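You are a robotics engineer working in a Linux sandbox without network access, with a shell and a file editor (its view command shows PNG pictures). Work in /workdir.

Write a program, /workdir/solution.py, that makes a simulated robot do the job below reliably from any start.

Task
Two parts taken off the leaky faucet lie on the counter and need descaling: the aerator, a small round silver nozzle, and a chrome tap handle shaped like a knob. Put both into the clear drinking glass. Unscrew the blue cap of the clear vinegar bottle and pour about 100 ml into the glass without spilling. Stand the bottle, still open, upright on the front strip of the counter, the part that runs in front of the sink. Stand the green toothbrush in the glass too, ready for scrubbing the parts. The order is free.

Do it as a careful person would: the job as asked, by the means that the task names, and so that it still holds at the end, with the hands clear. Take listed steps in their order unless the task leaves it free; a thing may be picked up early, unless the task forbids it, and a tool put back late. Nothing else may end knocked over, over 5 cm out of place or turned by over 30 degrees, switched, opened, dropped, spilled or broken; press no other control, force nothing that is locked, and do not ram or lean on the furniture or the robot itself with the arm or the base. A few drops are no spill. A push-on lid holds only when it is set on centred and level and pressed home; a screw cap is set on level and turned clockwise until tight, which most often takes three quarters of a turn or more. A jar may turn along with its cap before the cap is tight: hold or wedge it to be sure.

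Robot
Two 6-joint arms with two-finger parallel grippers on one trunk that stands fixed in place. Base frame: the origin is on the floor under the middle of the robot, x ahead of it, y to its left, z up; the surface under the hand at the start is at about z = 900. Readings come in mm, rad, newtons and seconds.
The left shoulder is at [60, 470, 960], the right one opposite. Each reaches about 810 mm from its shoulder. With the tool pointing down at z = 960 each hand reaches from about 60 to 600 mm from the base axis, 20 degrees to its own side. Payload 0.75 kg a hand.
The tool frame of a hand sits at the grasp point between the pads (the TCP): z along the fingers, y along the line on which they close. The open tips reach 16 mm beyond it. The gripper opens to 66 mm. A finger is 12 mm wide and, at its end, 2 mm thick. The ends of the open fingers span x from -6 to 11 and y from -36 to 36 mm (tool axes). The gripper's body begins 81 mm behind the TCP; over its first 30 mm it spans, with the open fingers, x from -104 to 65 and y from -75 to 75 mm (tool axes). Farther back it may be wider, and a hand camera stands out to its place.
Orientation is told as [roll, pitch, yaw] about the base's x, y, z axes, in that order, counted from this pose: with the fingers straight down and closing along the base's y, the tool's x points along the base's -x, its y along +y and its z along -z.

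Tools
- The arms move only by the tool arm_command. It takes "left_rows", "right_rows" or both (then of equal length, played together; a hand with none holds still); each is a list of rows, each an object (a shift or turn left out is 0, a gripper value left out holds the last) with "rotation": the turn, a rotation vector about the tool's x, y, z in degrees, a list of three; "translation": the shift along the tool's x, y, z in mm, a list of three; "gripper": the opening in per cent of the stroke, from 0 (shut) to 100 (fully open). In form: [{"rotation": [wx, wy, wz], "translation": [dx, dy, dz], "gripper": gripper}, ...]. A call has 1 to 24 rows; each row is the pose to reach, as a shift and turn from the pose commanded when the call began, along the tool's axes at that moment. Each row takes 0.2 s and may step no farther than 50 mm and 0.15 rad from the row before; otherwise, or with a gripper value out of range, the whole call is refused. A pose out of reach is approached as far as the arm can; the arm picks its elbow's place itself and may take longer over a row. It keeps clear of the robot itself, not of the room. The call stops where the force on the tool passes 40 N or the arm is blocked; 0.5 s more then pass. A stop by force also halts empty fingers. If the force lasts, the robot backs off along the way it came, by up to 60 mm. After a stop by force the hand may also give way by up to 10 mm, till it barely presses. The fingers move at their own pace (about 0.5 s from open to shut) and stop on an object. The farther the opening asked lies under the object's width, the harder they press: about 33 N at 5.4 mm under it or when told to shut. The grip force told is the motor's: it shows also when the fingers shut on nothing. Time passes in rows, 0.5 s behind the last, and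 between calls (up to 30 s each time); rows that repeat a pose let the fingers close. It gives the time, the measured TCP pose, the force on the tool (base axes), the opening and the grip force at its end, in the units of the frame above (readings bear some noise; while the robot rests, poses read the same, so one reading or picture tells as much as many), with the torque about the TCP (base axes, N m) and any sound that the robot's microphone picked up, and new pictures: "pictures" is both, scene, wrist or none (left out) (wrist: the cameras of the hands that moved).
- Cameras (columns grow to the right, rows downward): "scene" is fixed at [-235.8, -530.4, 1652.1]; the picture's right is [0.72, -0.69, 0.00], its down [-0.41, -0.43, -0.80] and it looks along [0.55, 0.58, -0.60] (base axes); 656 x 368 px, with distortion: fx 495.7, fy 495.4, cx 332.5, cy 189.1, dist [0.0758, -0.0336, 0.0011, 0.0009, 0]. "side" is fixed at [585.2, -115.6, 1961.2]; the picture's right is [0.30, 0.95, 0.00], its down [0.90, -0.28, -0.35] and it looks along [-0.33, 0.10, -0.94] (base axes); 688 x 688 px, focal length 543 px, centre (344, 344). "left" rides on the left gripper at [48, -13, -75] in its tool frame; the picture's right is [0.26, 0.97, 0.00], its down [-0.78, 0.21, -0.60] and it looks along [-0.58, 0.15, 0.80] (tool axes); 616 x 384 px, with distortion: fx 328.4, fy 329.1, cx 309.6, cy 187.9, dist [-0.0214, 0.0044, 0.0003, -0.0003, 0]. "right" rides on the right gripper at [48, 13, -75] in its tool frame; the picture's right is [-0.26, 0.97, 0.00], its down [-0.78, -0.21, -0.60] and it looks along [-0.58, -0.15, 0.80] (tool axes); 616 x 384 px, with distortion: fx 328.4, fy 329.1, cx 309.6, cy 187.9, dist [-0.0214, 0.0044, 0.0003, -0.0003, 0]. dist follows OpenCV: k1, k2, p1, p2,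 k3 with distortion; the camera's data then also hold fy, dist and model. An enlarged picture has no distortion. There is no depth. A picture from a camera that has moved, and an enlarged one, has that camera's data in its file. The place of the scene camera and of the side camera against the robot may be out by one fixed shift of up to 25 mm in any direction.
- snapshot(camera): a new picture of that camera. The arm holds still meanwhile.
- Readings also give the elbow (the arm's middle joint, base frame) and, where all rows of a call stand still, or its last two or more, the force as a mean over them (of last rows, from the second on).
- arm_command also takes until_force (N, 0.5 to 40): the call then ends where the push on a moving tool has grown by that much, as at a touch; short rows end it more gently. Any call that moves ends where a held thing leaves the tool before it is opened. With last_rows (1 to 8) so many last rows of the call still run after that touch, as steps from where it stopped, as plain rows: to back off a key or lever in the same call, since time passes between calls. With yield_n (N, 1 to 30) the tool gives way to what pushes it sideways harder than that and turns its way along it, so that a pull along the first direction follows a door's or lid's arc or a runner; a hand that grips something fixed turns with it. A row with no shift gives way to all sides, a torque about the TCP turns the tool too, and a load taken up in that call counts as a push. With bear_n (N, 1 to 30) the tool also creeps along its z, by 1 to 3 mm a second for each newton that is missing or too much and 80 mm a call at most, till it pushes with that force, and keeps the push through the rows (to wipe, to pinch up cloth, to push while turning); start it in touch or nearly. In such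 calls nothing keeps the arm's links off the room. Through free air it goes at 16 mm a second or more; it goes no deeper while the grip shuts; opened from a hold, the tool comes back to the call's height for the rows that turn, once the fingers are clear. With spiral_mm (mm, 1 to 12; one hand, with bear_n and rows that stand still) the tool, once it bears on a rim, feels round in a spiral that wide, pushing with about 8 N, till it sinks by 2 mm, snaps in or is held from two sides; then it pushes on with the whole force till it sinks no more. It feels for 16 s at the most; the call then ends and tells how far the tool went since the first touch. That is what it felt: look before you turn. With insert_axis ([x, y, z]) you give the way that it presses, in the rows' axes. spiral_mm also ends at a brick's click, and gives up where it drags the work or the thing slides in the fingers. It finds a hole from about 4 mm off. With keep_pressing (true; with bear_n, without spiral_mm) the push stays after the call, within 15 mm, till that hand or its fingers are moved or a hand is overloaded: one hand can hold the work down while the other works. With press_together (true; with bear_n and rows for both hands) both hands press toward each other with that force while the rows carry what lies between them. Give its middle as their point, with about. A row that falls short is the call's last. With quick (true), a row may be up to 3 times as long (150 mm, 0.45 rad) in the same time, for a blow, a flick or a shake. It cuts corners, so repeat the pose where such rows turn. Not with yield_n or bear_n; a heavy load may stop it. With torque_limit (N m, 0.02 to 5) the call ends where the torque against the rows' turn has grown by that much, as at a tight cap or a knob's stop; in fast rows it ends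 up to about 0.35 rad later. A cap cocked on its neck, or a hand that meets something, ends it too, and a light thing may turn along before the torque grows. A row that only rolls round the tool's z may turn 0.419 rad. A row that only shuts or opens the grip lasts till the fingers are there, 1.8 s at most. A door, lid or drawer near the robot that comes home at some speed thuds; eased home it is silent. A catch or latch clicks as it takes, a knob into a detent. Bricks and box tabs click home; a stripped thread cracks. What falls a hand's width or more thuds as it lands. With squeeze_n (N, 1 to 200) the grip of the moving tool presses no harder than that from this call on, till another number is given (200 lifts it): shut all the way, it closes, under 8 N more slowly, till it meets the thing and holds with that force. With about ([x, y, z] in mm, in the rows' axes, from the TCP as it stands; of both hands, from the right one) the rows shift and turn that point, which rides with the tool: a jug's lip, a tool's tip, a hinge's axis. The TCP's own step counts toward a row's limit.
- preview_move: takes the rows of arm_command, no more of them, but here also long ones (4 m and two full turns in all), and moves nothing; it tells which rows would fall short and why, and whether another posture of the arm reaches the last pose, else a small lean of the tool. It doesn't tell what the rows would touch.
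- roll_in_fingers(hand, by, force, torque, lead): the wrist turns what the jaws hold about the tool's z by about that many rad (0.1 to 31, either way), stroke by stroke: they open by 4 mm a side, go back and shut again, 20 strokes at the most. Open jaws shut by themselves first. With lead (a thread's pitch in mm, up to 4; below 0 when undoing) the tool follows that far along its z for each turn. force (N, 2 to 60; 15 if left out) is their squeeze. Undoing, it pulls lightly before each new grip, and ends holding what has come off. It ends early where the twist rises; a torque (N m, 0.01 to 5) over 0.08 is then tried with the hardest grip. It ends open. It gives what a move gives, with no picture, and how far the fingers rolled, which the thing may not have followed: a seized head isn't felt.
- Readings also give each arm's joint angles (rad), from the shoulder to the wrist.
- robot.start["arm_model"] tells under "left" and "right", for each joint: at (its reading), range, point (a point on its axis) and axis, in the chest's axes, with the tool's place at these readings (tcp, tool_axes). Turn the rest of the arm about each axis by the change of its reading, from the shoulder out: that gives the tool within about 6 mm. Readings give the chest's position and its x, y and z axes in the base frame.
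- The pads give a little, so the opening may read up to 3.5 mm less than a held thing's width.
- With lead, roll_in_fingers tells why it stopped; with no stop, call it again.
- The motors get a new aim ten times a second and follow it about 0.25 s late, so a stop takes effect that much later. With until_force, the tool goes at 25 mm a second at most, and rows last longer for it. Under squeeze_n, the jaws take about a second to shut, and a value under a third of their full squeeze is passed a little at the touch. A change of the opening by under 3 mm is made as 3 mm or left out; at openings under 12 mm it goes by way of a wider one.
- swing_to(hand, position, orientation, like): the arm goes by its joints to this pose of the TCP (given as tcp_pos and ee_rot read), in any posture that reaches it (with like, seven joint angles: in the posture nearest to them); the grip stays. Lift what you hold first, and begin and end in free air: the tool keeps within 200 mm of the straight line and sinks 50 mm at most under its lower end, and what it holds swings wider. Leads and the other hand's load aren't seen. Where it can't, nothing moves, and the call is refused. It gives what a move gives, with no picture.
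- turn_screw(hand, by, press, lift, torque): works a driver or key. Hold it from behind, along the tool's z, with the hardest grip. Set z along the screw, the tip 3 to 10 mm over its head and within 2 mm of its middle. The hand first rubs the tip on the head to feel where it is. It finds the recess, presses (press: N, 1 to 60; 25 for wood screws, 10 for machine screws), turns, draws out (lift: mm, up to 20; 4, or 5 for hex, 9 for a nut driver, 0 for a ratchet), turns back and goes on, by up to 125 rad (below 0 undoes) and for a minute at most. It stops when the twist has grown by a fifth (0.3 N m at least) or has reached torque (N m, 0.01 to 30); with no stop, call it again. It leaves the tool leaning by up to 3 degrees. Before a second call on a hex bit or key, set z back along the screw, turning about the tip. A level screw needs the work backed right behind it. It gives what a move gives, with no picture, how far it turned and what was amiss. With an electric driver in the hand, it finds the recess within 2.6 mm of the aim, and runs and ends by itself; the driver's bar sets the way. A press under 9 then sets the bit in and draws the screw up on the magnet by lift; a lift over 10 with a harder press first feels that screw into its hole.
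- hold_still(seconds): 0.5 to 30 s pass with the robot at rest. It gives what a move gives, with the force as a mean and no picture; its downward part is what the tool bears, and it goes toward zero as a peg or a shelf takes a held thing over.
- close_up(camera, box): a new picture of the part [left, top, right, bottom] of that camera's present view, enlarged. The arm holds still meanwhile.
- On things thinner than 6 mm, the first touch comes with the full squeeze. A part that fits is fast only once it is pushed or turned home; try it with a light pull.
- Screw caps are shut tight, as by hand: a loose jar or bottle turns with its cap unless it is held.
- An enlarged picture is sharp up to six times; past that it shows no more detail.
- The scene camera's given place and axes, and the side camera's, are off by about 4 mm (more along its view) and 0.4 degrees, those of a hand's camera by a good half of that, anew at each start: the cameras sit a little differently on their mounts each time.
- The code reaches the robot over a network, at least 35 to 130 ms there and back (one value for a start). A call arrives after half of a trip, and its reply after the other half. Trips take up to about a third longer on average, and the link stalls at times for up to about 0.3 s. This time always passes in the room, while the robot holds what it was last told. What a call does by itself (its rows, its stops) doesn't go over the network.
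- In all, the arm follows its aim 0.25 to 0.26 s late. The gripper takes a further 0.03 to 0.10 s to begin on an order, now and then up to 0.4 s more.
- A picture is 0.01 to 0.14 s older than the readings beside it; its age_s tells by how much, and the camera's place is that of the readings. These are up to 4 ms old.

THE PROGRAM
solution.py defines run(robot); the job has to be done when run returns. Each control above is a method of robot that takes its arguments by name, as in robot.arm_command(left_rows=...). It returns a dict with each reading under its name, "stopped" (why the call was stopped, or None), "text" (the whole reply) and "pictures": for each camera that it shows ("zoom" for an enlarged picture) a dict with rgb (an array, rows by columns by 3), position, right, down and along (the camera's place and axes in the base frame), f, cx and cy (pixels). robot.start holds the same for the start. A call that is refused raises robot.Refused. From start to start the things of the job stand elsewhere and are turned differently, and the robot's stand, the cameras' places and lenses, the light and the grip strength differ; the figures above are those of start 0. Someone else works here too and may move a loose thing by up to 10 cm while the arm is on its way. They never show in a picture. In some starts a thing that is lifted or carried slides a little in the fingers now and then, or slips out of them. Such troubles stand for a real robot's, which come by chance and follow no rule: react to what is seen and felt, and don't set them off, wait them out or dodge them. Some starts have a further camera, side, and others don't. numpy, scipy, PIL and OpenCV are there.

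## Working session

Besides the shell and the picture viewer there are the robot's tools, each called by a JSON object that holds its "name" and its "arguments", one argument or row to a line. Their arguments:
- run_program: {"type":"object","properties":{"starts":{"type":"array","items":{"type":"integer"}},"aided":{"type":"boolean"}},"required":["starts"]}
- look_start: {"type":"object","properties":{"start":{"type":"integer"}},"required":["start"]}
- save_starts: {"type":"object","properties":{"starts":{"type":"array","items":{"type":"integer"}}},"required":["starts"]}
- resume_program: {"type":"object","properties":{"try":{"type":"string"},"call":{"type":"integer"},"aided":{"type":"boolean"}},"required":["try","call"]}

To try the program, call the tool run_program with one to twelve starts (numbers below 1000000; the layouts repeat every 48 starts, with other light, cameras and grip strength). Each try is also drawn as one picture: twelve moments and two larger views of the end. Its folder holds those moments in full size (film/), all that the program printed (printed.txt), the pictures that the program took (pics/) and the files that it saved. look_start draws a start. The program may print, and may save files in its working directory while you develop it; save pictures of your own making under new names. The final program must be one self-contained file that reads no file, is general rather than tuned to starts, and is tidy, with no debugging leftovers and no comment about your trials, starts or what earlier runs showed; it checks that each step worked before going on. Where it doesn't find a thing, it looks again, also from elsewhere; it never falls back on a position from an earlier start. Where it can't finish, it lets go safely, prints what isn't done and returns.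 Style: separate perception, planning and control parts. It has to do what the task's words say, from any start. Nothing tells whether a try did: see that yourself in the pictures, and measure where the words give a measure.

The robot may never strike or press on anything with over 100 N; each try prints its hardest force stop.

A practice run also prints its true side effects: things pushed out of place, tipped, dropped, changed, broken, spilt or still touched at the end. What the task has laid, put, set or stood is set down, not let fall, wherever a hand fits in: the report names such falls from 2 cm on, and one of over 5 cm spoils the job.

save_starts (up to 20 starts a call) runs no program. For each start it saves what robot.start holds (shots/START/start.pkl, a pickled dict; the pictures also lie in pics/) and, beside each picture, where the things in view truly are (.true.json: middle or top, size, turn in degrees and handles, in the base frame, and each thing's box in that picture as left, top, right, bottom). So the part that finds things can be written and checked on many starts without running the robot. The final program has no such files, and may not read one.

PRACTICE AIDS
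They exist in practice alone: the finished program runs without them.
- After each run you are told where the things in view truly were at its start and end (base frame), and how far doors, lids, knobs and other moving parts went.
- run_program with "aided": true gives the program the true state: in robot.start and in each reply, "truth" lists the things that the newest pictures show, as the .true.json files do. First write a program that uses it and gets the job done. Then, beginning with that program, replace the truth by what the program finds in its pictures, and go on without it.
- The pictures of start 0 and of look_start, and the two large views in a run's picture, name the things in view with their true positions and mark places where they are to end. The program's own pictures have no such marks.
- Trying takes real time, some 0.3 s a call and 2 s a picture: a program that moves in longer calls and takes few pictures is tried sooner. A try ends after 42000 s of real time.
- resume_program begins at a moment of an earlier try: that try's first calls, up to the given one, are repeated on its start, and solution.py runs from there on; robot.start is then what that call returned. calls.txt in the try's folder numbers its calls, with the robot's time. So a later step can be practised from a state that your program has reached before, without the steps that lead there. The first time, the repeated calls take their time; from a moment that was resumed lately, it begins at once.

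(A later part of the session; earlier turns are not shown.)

```bash
cd /workdir && ls && cat src/a_head.py && cat opt_survey.py
```

```text
__pycache__
cal.py
dev.py
dev2.py
dev3.py
exp1.py
exp2.py
fit0.py
grid.py
ja.py
kin.py
layouts.pkl
lm.pkl
lm.py
mont.py
o0.txt
o1.txt
opt_survey.py
pics
plot.py
pv.py
reach.py
runs
shots
solution.py
src
st.py
start0
summ.py
summ2.py
t_chain.py
tags.py
v
"""Descaling job: vinegar, two faucet parts and a toothbrush go into a drinking glass.

The program has four parts. Perception finds the things in the hand cameras' pictures and
calibrates the arms on them. Planning picks hands, grasps and paths that keep clear of what
stands on the counter. Control moves the soft arms. The job strings these together and checks
each step. Lengths are in mm, angles in rad, poses are 4 x 4 matrices in the base frame.
"""
import itertools
import warnings

import cv2
import numpy as np
from scipy import ndimage
from scipy.optimize import least_squares
from scipy.spatial.transform import Rotation

deg = np.radians

COUNTER = 900.0
OPEN = 66.0

# Solids of revolution are given as (height, radius) rows.
GLASS = np.array([(0, 31.0), (110, 36.0)])
GLASS_WALL = 2.7
GLASS_FLOOR = COUNTER + 15.5
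RIM = COUNTER + 110
BOTTLE = np.array([(0, 32.5), (135, 32.5), (145, 31), (157, 25.7), (167, 21.5), (177, 17.5), (187, 14.3),
                   (199, 14.3), (200, 16), (221, 16)])
KNOB = np.array([(0, 19.0), (40, 17.0), (41, 27.0), (48, 27.0)])
CAP_MIDDLE = 211.0      # heights on the bottle
COLLAR = 201.0
MOUTH = 218.0
NECK_RADIUS = 12.5
DOSE = 100.0            # ml


class Setback(Exception):
    """A step cannot go on as planned."""


# ======================================================================================
# Geometry and kinematics
# ======================================================================================

UP = np.array([0.0, 0.0, 1.0])


def norm(v):
    return np.linalg.norm(v, axis=-1)


def unit(v):
    return np.asarray(v, float) / norm(v)[..., None]


def wrap(angle):
    return (angle + np.pi) % (2 * np.pi) - np.pi


def heading(angle):
    """Level unit vector(s) at that azimuth."""
    return np.stack([np.cos(angle), np.sin(angle), np.zeros_like(angle)], -1)


def azimuth(v):
    return np.arctan2(v[..., 1], v[..., 0])


def spin(axis, angle):
    """Pose(s) turned about the x, y or z axis (0, 1, 2)."""
    angle = np.asarray(angle, float)
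    pose = np.zeros(angle.shape + (4, 4)) + np.eye(4)
    i, j = (axis + 1) % 3, (axis + 2) % 3
    pose[..., i, i] = pose[..., j, j] = np.cos(angle)
    pose[..., j, i] = np.sin(angle)
    pose[..., i, j] = -np.sin(angle)
    return pose


def shift(v):
    v = np.asarray(v, float)
    pose = np.zeros(v.shape[:-1] + (4, 4)) + np.eye(4)
    pose[..., :3, 3] = v
    return pose


def turn(rotvec):
    pose = np.eye(4)
    pose[:3, :3] = Rotation.from_rotvec(rotvec).as_matrix()
    return pose


def rotvec(pose):
    return Rotation.from_matrix(pose[..., :3, :3]).as_rotvec()


def place(pose):
    return pose[..., :3, 3]


def carry(pose, points):
    """The points (n x 3) of a body at the given pose(s)."""
    return points @ np.swapaxes(pose[..., :3, :3], -1, -2) + pose[..., None, :3, 3]


def attitude(toward, lean, roll=0.0):
    """A tool that leans from straight down toward an azimuth and is then rolled about its z."""
    return spin(2, toward) @ spin(1, np.pi - np.asarray(lean)) @ spin(2, roll)


def between(start, end, step, angle_step=0.08):
    """Poses on the straight line from start (left out) to end."""
    move, rotation = place(end) - place(start), rotvec(inv(start) @ end)
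    count = int(max(norm(move) / step, norm(rotation) / angle_step)) + 1
    return np.array([shift(move * t) @ start @ turn(rotation * t) for t in np.arange(1, count + 1) / count])


def grid(*values):
    """All combinations of the values, as one flat array each."""
    return [a.ravel() for a in np.meshgrid(*values, indexing="ij")]


inv = np.linalg.inv
JOINTS = [0, 1, 3, 4, 5, 6]     # the third entry of the robot's joint lists does not move


class Chain:
    """Closed-form kinematics of one arm; `error` is what its joint readings fall short by."""

    def __init__(self, model, chest):
        points, at = np.array(model["point"])[JOINTS] + chest, np.array(model["at"])[JOINTS]
        self.limits = np.array(model["range"])[JOINTS]
        self.shoulder = points[1]
        upper = points[2] - points[1]
        self.upper = norm(upper)
        self.fore = norm(points[4] - points[2])
        self.hand = norm(model["tcp"] + chest - points[4])
        axes = np.array(model["axis"])[JOINTS]
        self.signs = np.ones(6)
        self.signs[[0, 3, 5]] = np.sign([axes[0] @ UP, axes[3] @ (points[4] - points[2]), axes[5] @ model["tool_axes"][2]])
        self.crank = np.arctan2(upper @ heading(self.signs[0] * at[0]), upper[2]) - at[1]
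        self.error = np.zeros(6)

    def frames(self, q, error=None):
        """Poses of shoulder, elbow, wrist and tool at the joint readings q."""
        a = np.moveaxis((q + (self.error if error is None else error)) * self.signs, -1, 0)
        shoulder = shift(self.shoulder) @ spin(2, a[0]) @ spin(1, a[1] + self.crank)
        elbow = shoulder @ shift(UP * self.upper) @ spin(1, a[2] - self.crank)
        wrist = elbow @ shift(UP * self.fore) @ spin(2, a[3])
        return shoulder, elbow, wrist, wrist @ spin(1, a[4]) @ spin(2, a[5]) @ shift(UP * self.hand)

    def tool(self, q, error=None):
        return self.frames(q, error)[3]

    def as_read(self, q):
        return self.tool(q, np.zeros(6))

    def solve(self, pose):
        """Joint readings for the pose(s), elbow up and forearm unflipped; NaN where out of reach."""
        wrist = place(pose) - self.hand * pose[..., :3, 2] - self.shoulder
        span, toward = norm(wrist), azimuth(wrist)
        with np.errstate(invalid="ignore"):
            bend = np.arccos((span ** 2 - self.upper ** 2 - self.fore ** 2) / (2 * self.upper * self.fore))
        upper = np.arccos(wrist[..., 2] / span) - np.arctan2(self.fore * np.sin(bend), self.upper + self.fore * np.cos(bend))
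        rest = spin(1, -upper - bend) @ spin(2, -toward) @ pose
        side = np.where(rest[..., 0, 2] < 0, -1.0, 1.0)
        twist = np.arctan2(side * rest[..., 1, 2], side * rest[..., 0, 2])
        pitch = side * np.arccos(np.clip(rest[..., 2, 2], -1, 1))
        rest = spin(1, -pitch) @ spin(2, -twist) @ rest
        roll = np.arctan2(rest[..., 1, 0], rest[..., 0, 0])
        q = wrap(np.stack([toward, upper - self.crank, bend + self.crank, twist, pitch, roll], -1) * self.signs - self.error)
        inside = ((q > self.limits[:, 0] + 0.06) & (q < self.limits[:, 1] - 0.06)).all(-1)
        return np.where((inside & (span < self.upper + self.fore - 11))[..., None], q, np.nan)

    def toward(self, point):
        return azimuth(point - self.shoulder)

    def stretch(self, q):
        """Distance of the wrist from the shoulder."""
        return norm(place(self.frames(q)[2]) - self.shoulder)
import pickle,numpy as np,cv2,sys
exec(open('src/a_head.py').read())
np.set_printoptions(precision=2,suppress=True,linewidth=170)
import kin
st=pickle.load(open('shots/0/start.pkl','rb')); LAY=pickle.load(open('layouts.pkl','rb')); H=('right','left')
C={h:Chain(st['arm_model'][h],np.array(st['chest position'])) for h in H}; M={}; MASK={}
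for h in H:
    p=st['pictures'][h]; T=np.eye(4); T[:3,:3]=np.c_[p['right'],p['down'],p['along']]; T[:3,3]=p['position']; M[h]=inv(C[h].tool(np.array(st[h+'_joint angles'])[JOINTS]))@T
    g=np.median([pickle.load(open(f'shots/{s}/start.pkl','rb'))['pictures'][h]['rgb'].mean(2) for s in range(8)],0); m=(g>60); m[:80]=True
    for r in range(150,384):
        c=np.where(m[r])[0]; lab,_=ndimage.label(m[r]); m[r]=lab==lab[308]
    MASK[h]=ndimage.distance_transform_edt(np.pad(m,1))[1:-1,1:-1]
def pix(T,X):
    d=carry(inv(T),X); return 328.4*d[...,:2]/d[...,2:]+[309.6,187.9],d[...,2]
def vis(h,T,X,r):
    u,z=pix(T,X); i=np.clip(u,0,[615,383]).astype(int); v=T[:3,3]-X
    return (z>50)&(MASK[h][i[...,1],i[...,0]]>r*328/z+2)&(v[...,2]/norm(v)>.55)
def cam(h,q,x): return C[h].tool(q,x[:6])@shift(x[9:12])@turn(x[6:9])@M[h]
SIG=np.r_[deg([.5,.4,.5,1.2,1.2,3,.25,.25,.25]),2.2,2.2,2.2]
def jac(f):
    f0=f(np.zeros(12)); return np.stack([(f(np.eye(12)[i]*SIG[i]*.01)-f0)/.01 for i in range(12)],-1)
N=['vinegar bottle cap','glass','aerator','cold tap handle','toothbrush']; Z=[1111,1010,908,948,906]; RR=np.array([20,36,15,20,35.])
LS=list(range(0,46,2))+[19,27,41]; X=np.array([[[*LAY[s][n]['centre'][:2],z] for n,z in zip(N,Z)] for s in LS])
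rng=np.random.default_rng(int(sys.argv[1])); cands=[]
while len(cands)<500:
    q=np.round(deg(np.round([rng.uniform(-20,90),rng.uniform(-60,35),rng.uniform(20,110),rng.uniform(-75,75),rng.uniform(25,118),rng.uniform(-160,160)],0)//5*5),4); T=C['right'].tool(q)
    low=carry(T,np.array([(0,36,16),(0,-36,16),(-104,0,-90),(65,0,-70),(0,75,-81),(0,-75,-81)])); 
    if low[:,2].min()<1170 or C['right'].stretch(q)>575 or low[:,1].max()>60 or low[:,0].min()<90: continue
    v=[vis(h,cam(h,q,np.zeros(12)),X,RR) for h in H]
    if np.mean(v)<.4: continue
    info=np.zeros((len(LS),34,34))
    for a,h in enumerate(H):
        T=cam(h,q,np.zeros(12)); Jc=jac(lambda x:pix(cam(h,q,x),X)[0]); Jx=np.stack([pix(T,X+np.eye(3)[i]*.01)[0]-pix(T,X)[0] for i in range(2)],-1)/.01
        Jf=np.zeros((len(LS),5,2,34)); Jf[...,a*12:a*12+12]=Jc
        for k in range(5): Jf[:,k,:,24+2*k:26+2*k]=Jx[:,k]
        Jf=(Jf*v[a][...,None,None]/.5).reshape(len(LS),10,34); info+=Jf.transpose(0,2,1)@Jf
    gx,gy=grid(np.arange(270,690,30.),np.arange(-460,580,40.)); G=np.c_[gx,gy,0*gx+906]; G2=G[(gy>-330)&(gy<300)&(gx>320)]+[0,0,104]; G3=G[(gy>-120)&(gy<300)&(gx>320)]+[0,0,205]
    cov=np.concatenate([sum(vis(h,cam(h,q,np.zeros(12)),g,r)*1 for h in H) for g,r in((G,22),(G2,38),(G3,22))])
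    cands.append((q,info,cov))
P0=np.diag(np.r_[np.ones(24),np.ones(10)*1e-4])
for a,h in enumerate(H):
    Jt=jac(lambda x:pix(shift(x[9:12])@turn(x[6:9])@M[h],np.array([(4,34,16.),(4,-34,16)]))[0]).reshape(4,12)/.7; P0[a*12:a*12+12,a*12:a*12+12]+=Jt.T@Jt
rows=[]
for a,h,k,lean,z in((1,'left',0,90,1020),(1,'left',1,90,1020),(0,'right',1,40,1000),(0,'right',2,20,917),(0,'right',3,20,950),(1,'left',4,10,917)):
    Jl=np.zeros((len(LS),6,34))
    for i in range(len(LS)):
        p=X[i,k]*[1,1,0]+UP*z; q=C[h].solve(shift(p)@attitude(C[h].toward(p),deg(lean)))
        if np.isnan(q[0]): continue
        T0=C[h].tool(q); Jl[i,:,a*12:a*12+12]=jac(lambda x:np.r_[place(C[h].tool(q,x[:6])),rotvec(C[h].tool(q,x[:6])@inv(T0))*150]); Jl[i,:2,24+2*k:26+2*k]=-np.eye(2); Jl[i,2]*=1.5
    rows.append(Jl)
A=np.concatenate(rows,1)
def cost(S,full=False):
    I=P0+sum(cands[i][1] for i in S); e=np.einsum('lij,lij->li',A@inv(I),A).reshape(len(LS),6,6); c=sum(cands[i][2] for i in S)
    if full: print('err',np.sqrt(e.mean(0)),'worst',np.sqrt(e.sum(2).max()),'cover',np.bincount(c))
    return np.sqrt((e.sum(2)**2).mean())+8*(np.clip(3-c,0,9)**2).mean()
for K in(5,6,7):
    S=list(rng.choice(len(cands),K))
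    for it in range(3):
        for j in range(K): S[j]=min(range(len(cands)),key=lambda i:cost(S[:j]+[i]+S[j+1:]))
    print(K,cost(S,True)); 
    for i in sorted(S,key=lambda i:cands[i][0][5]): print(np.degrees(cands[i][0]).round().astype(int).tolist(),place(C['right'].tool(cands[i][0])).round())
```

```bash
cd /workdir && cat dev.py && cat dev2.py && cat dev3.py
```

```text
import numpy as np, pickle, json
from kin import *
np.set_printoptions(precision=1,suppress=True,linewidth=160)
from scipy.spatial.transform import Slerp
class Rig:
    def __init__(s,robot):
        s.robot=robot; s.last=dict(robot.start); s.log=[]; s.npic=0
        st=robot.start if 'arm_model' in robot.start else pickle.load(open('/workdir/shots/0/start.pkl','rb'))
        s.arm={h:Arm(s,h,st) for h in('left','right')}
        s.truth={}; s.note('start',robot.start)
    def note(s,tag,r):
        for t in r.get('truth',[]) or []: s.truth[t['name']]=t
        s.last.update({k:v for k,v in r.items() if k!='pictures'})
        e={k:v for k,v in s.last.items() if k not in('pictures','text','arm_model')}; e['tag']=tag; e['truth']=r.get('truth')
        e['pictures']={c:{k:v for k,v in p.items()} for c,p in (r.get('pictures') or {}).items()}
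        s.log.append(e); return r
    def call(s,name,tag=None,**k): return s.note(tag or name,getattr(s.robot,name)(**k))
    def zoom(s,cam,box,tag=None): return s.call('close_up',tag or 'zoom:'+cam,camera=cam,box=[float(b) for b in box])['pictures']['zoom']
    def snap(s,cam,tag=None): return s.call('snapshot',tag or 'snap:'+cam,camera=cam)['pictures'][cam]
    def save(s): pickle.dump(s.log,open('log.pkl','wb'))
    def T(s,n): return np.array(s.truth[n]['centre'])
class Arm:
    def __init__(s,rig,h,st):
        s.rig=rig; s.h=h; s.k=Kin(st,h); s.cp,s.cR=s.pose()
    def pose(s): return np.array(s.rig.last[s.h+'_tcp_pos']),rpy2R(s.rig.last[s.h+'_ee_rot'])
    def q(s): return np.array(s.rig.last[s.h+'_joint angles'])[J]
    def force(s): return np.array(s.rig.last[s.h+'_wrist_force'])
    def width(s): return s.rig.last[s.h+'_grip_width']
    def az(s,p): return np.arctan2(p[1]-s.k.sh[1],p[0]-s.k.sh[0])
    def solve(s,p,R,roll=0):
        z=R[:,2]; w=p-200*z; az=s.az(w); best=None
        for q3,q4 in((0,np.arcsin(np.clip(-z[2],-1,1))+0.05),(0,-0.6),(1.2,0.8),(-1.2,0.8)):
          for r in (roll,):
            q0=np.array([az*s.k.ax[0][2],0,1.5,q3,q4,r]); q,e=s.k.ik(p,R,q0)
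            if e<1: return q
        return None
    def swing(s,p,R,q=None):
        k={}
        if q is None: q=s.solve(p,R)
        if q is not None: k['like']=[float(x) for x in np.insert(q,2,0)]
        r=s.rig.call('swing_to',hand=s.h,position=[float(x) for x in p],orientation=[float(x) for x in R2rpy(R)],**k)
        s.cp,s.cR=np.array(p,float),R; s.rep('swing',r); return r
    def rep(s,t,r):
        p,R=s.pose()
        print(s.h,t,'t=%.1f'%r['clock'],'p',p,'err',p-s.cp,np.degrees(tov(R@s.cR.T)),'F',s.force(),'M',s.rig.last[s.h+'_moment'],'w',s.width(),s.rig.last[s.h+'_gripper_force'],'STOP '+str(r['stopped']) if r['stopped'] else '', r.get('sound',''))
    def rows(s,poses,grip=None,**k):
        rows=[]
        for p,R in poses:
            row={'translation':[float(x) for x in s.cR.T@(p-s.cp)],'rotation':[float(x) for x in np.degrees(tov(s.cR.T@R))]}
            if grip is not None: row['gripper']=float(np.clip(grip/66*100,0,100))
            rows.append(row)
        r=s.rig.call('arm_command',**{s.h+'_rows':rows},**k)
        s.cp,s.cR=poses[-1]; s.rep('rows',r)
        if r['stopped']: s.cp,s.cR=s.pose()
        return r
    def move(s,p=None,R=None,step=30,rstep=0.12,grip=None,hold=0,**k):
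        p=s.cp if p is None else np.array(p,float); R=s.cR if R is None else R
        v=tov(R@s.cR.T); n=max(1,int(np.ceil(max(np.linalg.norm(p-s.cp)/step,np.linalg.norm(v)/rstep))))
        P=[(s.cp+(p-s.cp)*i/n,rv(v*i/n)@s.cR) for i in range(1,n+1)]; P+=[P[-1]]*hold
        for i in range(0,len(P),24):
            r=s.rows(P[i:i+24],grip,**k)
            if r['stopped']: break
        return r
    def grip(s,w,**k): return s.move(grip=w,hold=2,**k)
    def settle(s,p,n=2):
        for i in range(n):
            e=np.array(p)-s.pose()[0]
            if np.linalg.norm(e)<1.5: break
            s.move(s.cp+e)
def proj(pic,X):
    d=np.atleast_2d(X)-pic['position']; z=d@pic['along']; x=d@pic['right']/z; y=d@pic['down']/z
    if 'dist' in pic:
        k1,k2,p1,p2,k3=pic['dist']; r=x*x+y*y; c=1+k1*r+k2*r*r+k3*r**3
        x,y=x*c+2*p1*x*y+p2*(r+2*x*x),y*c+p1*(r+2*y*y)+2*p2*x*y
    u=np.c_[pic['f']*x+pic['cx'],pic.get('fy',pic['f'])*y+pic['cy']]
    return u if np.ndim(X)>1 else u[0]
def boxat(pic,X,half):
    u=proj(pic,X); r=half*pic['f']/np.linalg.norm(X-pic['position']); H,W=pic['rgb'].shape[:2]
    return [max(0,u[0]-r),max(0,u[1]-r),min(W,u[0]+r),min(H,u[1]+r)]
def ray(pic,u):
    u=np.atleast_2d(np.array(u,float)); x=(u[:,0]-pic['cx'])/pic['f']; y=(u[:,1]-pic['cy'])/pic.get('fy',pic['f'])
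    if 'dist' in pic:
        import cv2
        n=cv2.undistortPoints(np.c_[x,y][:,None],np.eye(3),np.array(pic['dist'],float))[:,0]; x,y=n.T
    return x[:,None]*pic['right']+y[:,None]*pic['down']+pic['along']
def hit(pic,u,p0,n=(0,0,1)):
    d=ray(pic,u); n=np.array(n,float); return pic['position']+d*(((np.array(p0)-pic['position'])@n)/(d@n))[:,None]
def load(run): return pickle.load(open(f'/workdir/runs/{run}/log.pkl','rb'))
def circle(c,r,n=48):
    a=np.arange(n)*2*np.pi/n; return np.array(c,float)+r*np.c_[np.cos(a),np.sin(a),0*a]
def draw(im,pic,X,col=(0,0,255),closed=True):
    import cv2
    if ((X-pic['position'])@pic['along']).min()<5: return
    cv2.polylines(im,[np.round(proj(pic,X)*16).astype(np.int32)],closed,col,1,cv2.LINE_AA,4)
def bgr(pic): return pic['rgb'][...,::-1].copy()
LAY=pickle.load(open('/workdir/layouts.pkl','rb'))
def elevation(pic,c,ylim,zlim,s=5,grid=10):
    import cv2
    c=np.array(c,float); d=c-pic['position']; d[2]=0; d=unit(d); e=np.array([d[1],-d[0],0])
    ys=np.arange(ylim[0],ylim[1],1/s); zs=np.arange(zlim[1],zlim[0],-1/s); Y,Z=np.meshgrid(ys,zs)
    X=np.array([c[0],c[1],0])+Y.reshape(-1,1)*e+Z.reshape(-1,1)*[0,0,1]
    u=proj(pic,X).reshape(*Y.shape,2).astype(np.float32); im=cv2.remap(bgr(pic),u[...,0],u[...,1],cv2.INTER_CUBIC)
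    if grid:
        for y in range(int(np.ceil(ylim[0]/grid))*grid,int(ylim[1]),grid):
            for z in range(int(np.ceil(zlim[0]/grid))*grid,int(zlim[1]),grid):
                cv2.circle(im,(int((y-ylim[0])*s),int((zlim[1]-z)*s)),1,(0,0,255),-1)
                if y==np.ceil(ylim[0]/grid)*grid: cv2.putText(im,str(z),(0,int((zlim[1]-z)*s)+4),0,.4,(0,0,255))
            cv2.putText(im,str(y),(int((y-ylim[0])*s)-8,10),0,.35,(0,0,255))
    return im
from dev import *
import builtins
LOG=open('log.txt','a')
def say(*a): builtins.print(*a,file=LOG,flush=True)
class Arm2(Arm):
    def __init__(s,rig,h,st):
        super().__init__(rig,h,st); s.aim=s.q(); s.load=0; s.goal=s.q(); s.dir=np.zeros(6); s.gp,s.gR=s.pose()
    def rep(s,t,r):
        p,R=s.pose()
        say(s.h,t,'t=%.1f'%r['clock'],'p',p,'err',p-s.gp,np.degrees(tov(R@s.gR.T)),'dq',np.degrees(s.q()-s.goal).round(2).tolist(),'F',s.force(),'M',s.rig.last[s.h+'_moment'],'w',s.width(),s.rig.last[s.h+'_gripper_force'],'STOP '+str(r['stopped']) if r['stopped'] else '', r.get('sound',''))
    def model(s,q):
        p,R,P,A=s.k.chain(q)
        lever=lambda c:np.cross(c-P,[0,0,-9.81e-3])*A@np.ones(3)
        G=lever((P[1]+P[2])/2)*[0,.8,0,0,0,0]+lever((P[2]+P[4])/2)*[0,.8,.8,0,0,0]+lever(P[4]+R[:,2]*100)*[0,.9,.9,.9,.9,0]+lever(p)*s.load
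        sag=np.array([0,.114,0,0,0,0])+G*[0,.169,.11,.455,.255,0]
        fr=np.array([.22,.527,0,.25,.27,.25])+abs(G)*[0,.088,.11,0,0,0]
        return np.radians(sag),np.radians(fr)
    def send(s,aims,grip=None,**k):
        p0,R0_=s.k.fk(s.aim); full=[]; prev=s.aim; pp,pR=p0,R0_
        for a in aims:
            p,R=s.k.fk(a); n=int(max(np.linalg.norm(p-pp)/45,np.linalg.norm(tov(R@pR.T))/.14))+1
            full+=[prev+(a-prev)*i/n for i in range(1,n+1)]; prev=a; pp,pR=p,R
        for i in range(0,len(full),24):
            p0,R0_=s.k.fk(s.aim); rows=[]
            for a in full[i:i+24]:
                p,R=s.k.fk(a); row={'translation':(R0_.T@(p-p0)).tolist(),'rotation':np.degrees(tov(R0_.T@R)).tolist()}
                if grip is not None: row['gripper']=float(np.clip(grip/66*100,0,100))
                rows.append(row)
            r=s.rig.call('arm_command',**{s.h+'_rows':rows},**k); s.aim=a; s.rep('rows',r)
            s.rig.log[-1].update(hand=s.h,aim=a,goal=s.goal)
            if r['stopped']: s.aim=s.q(); break
        return r
    def follow(s,path,grip=None,hold=0,**k):
        q=s.q(); sag,fr=s.model(q); play=np.clip((s.aim-q+sag)/fr,-1,1); aims=[]
        for qn in path:
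            play=np.clip(play+(qn-q)/np.radians(.1),-1,1); sag,fr=s.model(qn); aims.append(qn-sag+fr*play); q=qn
        s.goal=q; s.gp,s.gR=s.k.fk(q)
        return s.send(aims+[aims[-1]]*hold,grip,**k)
    def line(s,p=None,R=None,step=25,rstep=.09,**k):
        p=s.gp if p is None else np.array(p,float); R=s.gR if R is None else R
        q=s.q(); p0,R0_=s.k.fk(q); v=tov(R@R0_.T); n=max(1,int(np.ceil(max(np.linalg.norm(p-p0)/step,np.linalg.norm(v)/rstep)))); path=[]
        for i in range(1,n+1):
            q,e=s.k.ik(p0+(p-p0)*i/n,rv(v*i/n)@R0_,q); assert e<1,('unreachable',p); path.append(q)
        return s.follow(path,**k)
    def trim(s,n=2,tol=1.):
        for i in range(n):
            e=s.goal-s.q()
            if np.linalg.norm(s.gp-s.pose()[0])<tol and abs(e).max()<np.radians(.4): break
            sag,fr=s.model(s.goal); lead=s.aim-s.q()+sag
            need=abs(e)>np.radians([.07,.07,.07,.2,.15,.2])
            new=np.where(np.sign(e)*lead>.8*fr,lead,np.sign(e)*.8*fr)
            s.send([np.where(need,s.goal-sag+new,s.aim)]*2)
    def swing(s,p,R,q=None):
        if q is None: q=s.solve(p,R)
        assert q is not None,('unreachable',p)
        sag,fr=s.model(q); a=q-sag+fr*np.clip((q-s.q())/np.radians(.5),-1,1); pa,Ra=s.k.fk(a)
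        r=s.rig.call('swing_to',hand=s.h,position=pa.tolist(),orientation=R2rpy(Ra).tolist(),like=np.insert(a,2,0).tolist())
        s.aim=a; s.goal=q; s.gp,s.gR=np.array(p,float),R; s.rep('swing',r); s.rig.log[-1].update(hand=s.h,aim=a,goal=q); return r
    def grip(s,w,n=1,**k): return s.send([s.aim]*n,w,**k)
    def look(s,cam,at,roll=0):
        "place the camera at cam, looking at at"
        v=unit(np.array(at)-cam); az=np.arctan2(v[1],v[0]); el=np.arcsin(-v[2])
        R=rv(v*roll)@toolR(az,np.pi/2-el-0.45); s.swing(cam-R@[48,0,-75],R)
def rig(robot):
    g=Rig(robot); st=robot.start if 'arm_model' in robot.start else pickle.load(open('/workdir/shots/0/start.pkl','rb'))
    g.arm={h:Arm2(g,h,st) for h in('left','right')}; return g,g.arm['left'],g.arm['right']
from dev2 import *
import copy
CAL={0:{'left':[0.23,-0.26,0.38,0.59,-1.32,-4.23,0.56,0.16,0,-2.7,2.96,-1.15],'right':[-0.29,-0.01,0.09,0.91,0.13,-0.68,-0.07,-0.27,0,1.55,1.08,-2.27]}}
ST=pickle.load(open('/workdir/shots/0/start.pkl','rb'))
def align(a,b):
    v=np.cross(a,b); return rv(v/max(1e-9,np.linalg.norm(v))*np.arctan2(np.linalg.norm(v),a@b))
UP=np.array([0,0,1.])
class Arm3(Arm2):
    def __init__(s,rig,h,st,cal):
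        s.k0=Kin(st,h); super().__init__(rig,h,st); s.cal=np.array(cal,float); s.k.at=s.k.at-np.radians(s.cal[:6]); s.gp,s.gR=s.pose()
    def pose(s): return s.k.fk(s.q())
    def send(s,aims,grip=None,**k):
        t=s.k; s.k=s.k0; s.t=t
        try: return super().send(aims,grip,**k)
        finally: s.k=t
    def rep(s,t,r):
        k=s.k; s.k=getattr(s,'t',k); super().rep(t,r); s.k=k
    def swing(s,p,R,q=None):
        if q is None: q=s.solve(p,R)
        assert q is not None,('unreachable',p)
        sag,fr=s.model(q); a=q-sag+fr*np.clip((q-s.q())/np.radians(.5),-1,1); pa,Ra=s.k0.fk(a)
        r=s.rig.call('swing_to',hand=s.h,position=pa.tolist(),orientation=R2rpy(Ra).tolist(),like=np.insert(a,2,0).tolist())
        s.aim=a; s.goal=q; s.gp,s.gR=np.array(p,float),R; s.rep('swing',r); return r
    def cam(s):
        p0=ST['pictures'][s.h]; R0_=rpy2R(ST[s.h+'_ee_rot']); t0=np.array(ST[s.h+'_tcp_pos'])
        p,R=s.pose(); M=R@rv(np.radians(s.cal[6:9]))@R0_.T; pic=dict(p0); pic['position']=p+R@(R0_.T@(p0['position']-t0)+s.cal[9:])
        for k in('right','down','along'): pic[k]=M@p0[k]
        return pic
    def fix(s,pic):
        p,R=s.k0.fk(s.q()); p2,R2=s.pose(); M=R2@rv(np.radians(s.cal[6:9]))@R.T; o=pic; o['position']=p2+R2@(R.T@(pic['position']-p)+s.cal[9:])
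        for n in('right','down','along'): o[n]=M@pic[n]
        return o
    def zoom(s,X,half,tag=None):
        pic=s.fix(s.rig.zoom(s.h,boxat(s.cam(),X,half),tag)); s.rig.log[-1]['pictures']['zoom']=pic; return pic
    def roll(s,by,rise=0,grip=None,step=.13,**k):
        q=s.goal.copy(); p,R=s.k.fk(q); n=int(abs(by)/step)+1; path=[]
        for i in range(1,n+1):
            q[5]+=by/n*np.sign(s.k.ax[5]@s.k.R[:,2]); q,e=s.k.ik(p-R[:,2]*rise*i/n,R@rv([0,0,by*i/n]),q); path.append(q.copy())
        return s.follow(path,grip,**k)
def rig(robot,s=0):
    g=Rig(robot); g.arm={h:Arm3(g,h,ST,CAL[s][h]) for h in('left','right')}; return g,g.arm['left'],g.arm['right']
def tr(g,L,n='vinegar bottle'):
    g.snap('side'); t=g.truth[n]; p,Rr=L.pose(); say('   ',n,t['centre'],t['tilt'],t['yaw'],'in tool',(t['centre']-p)@Rr)
```

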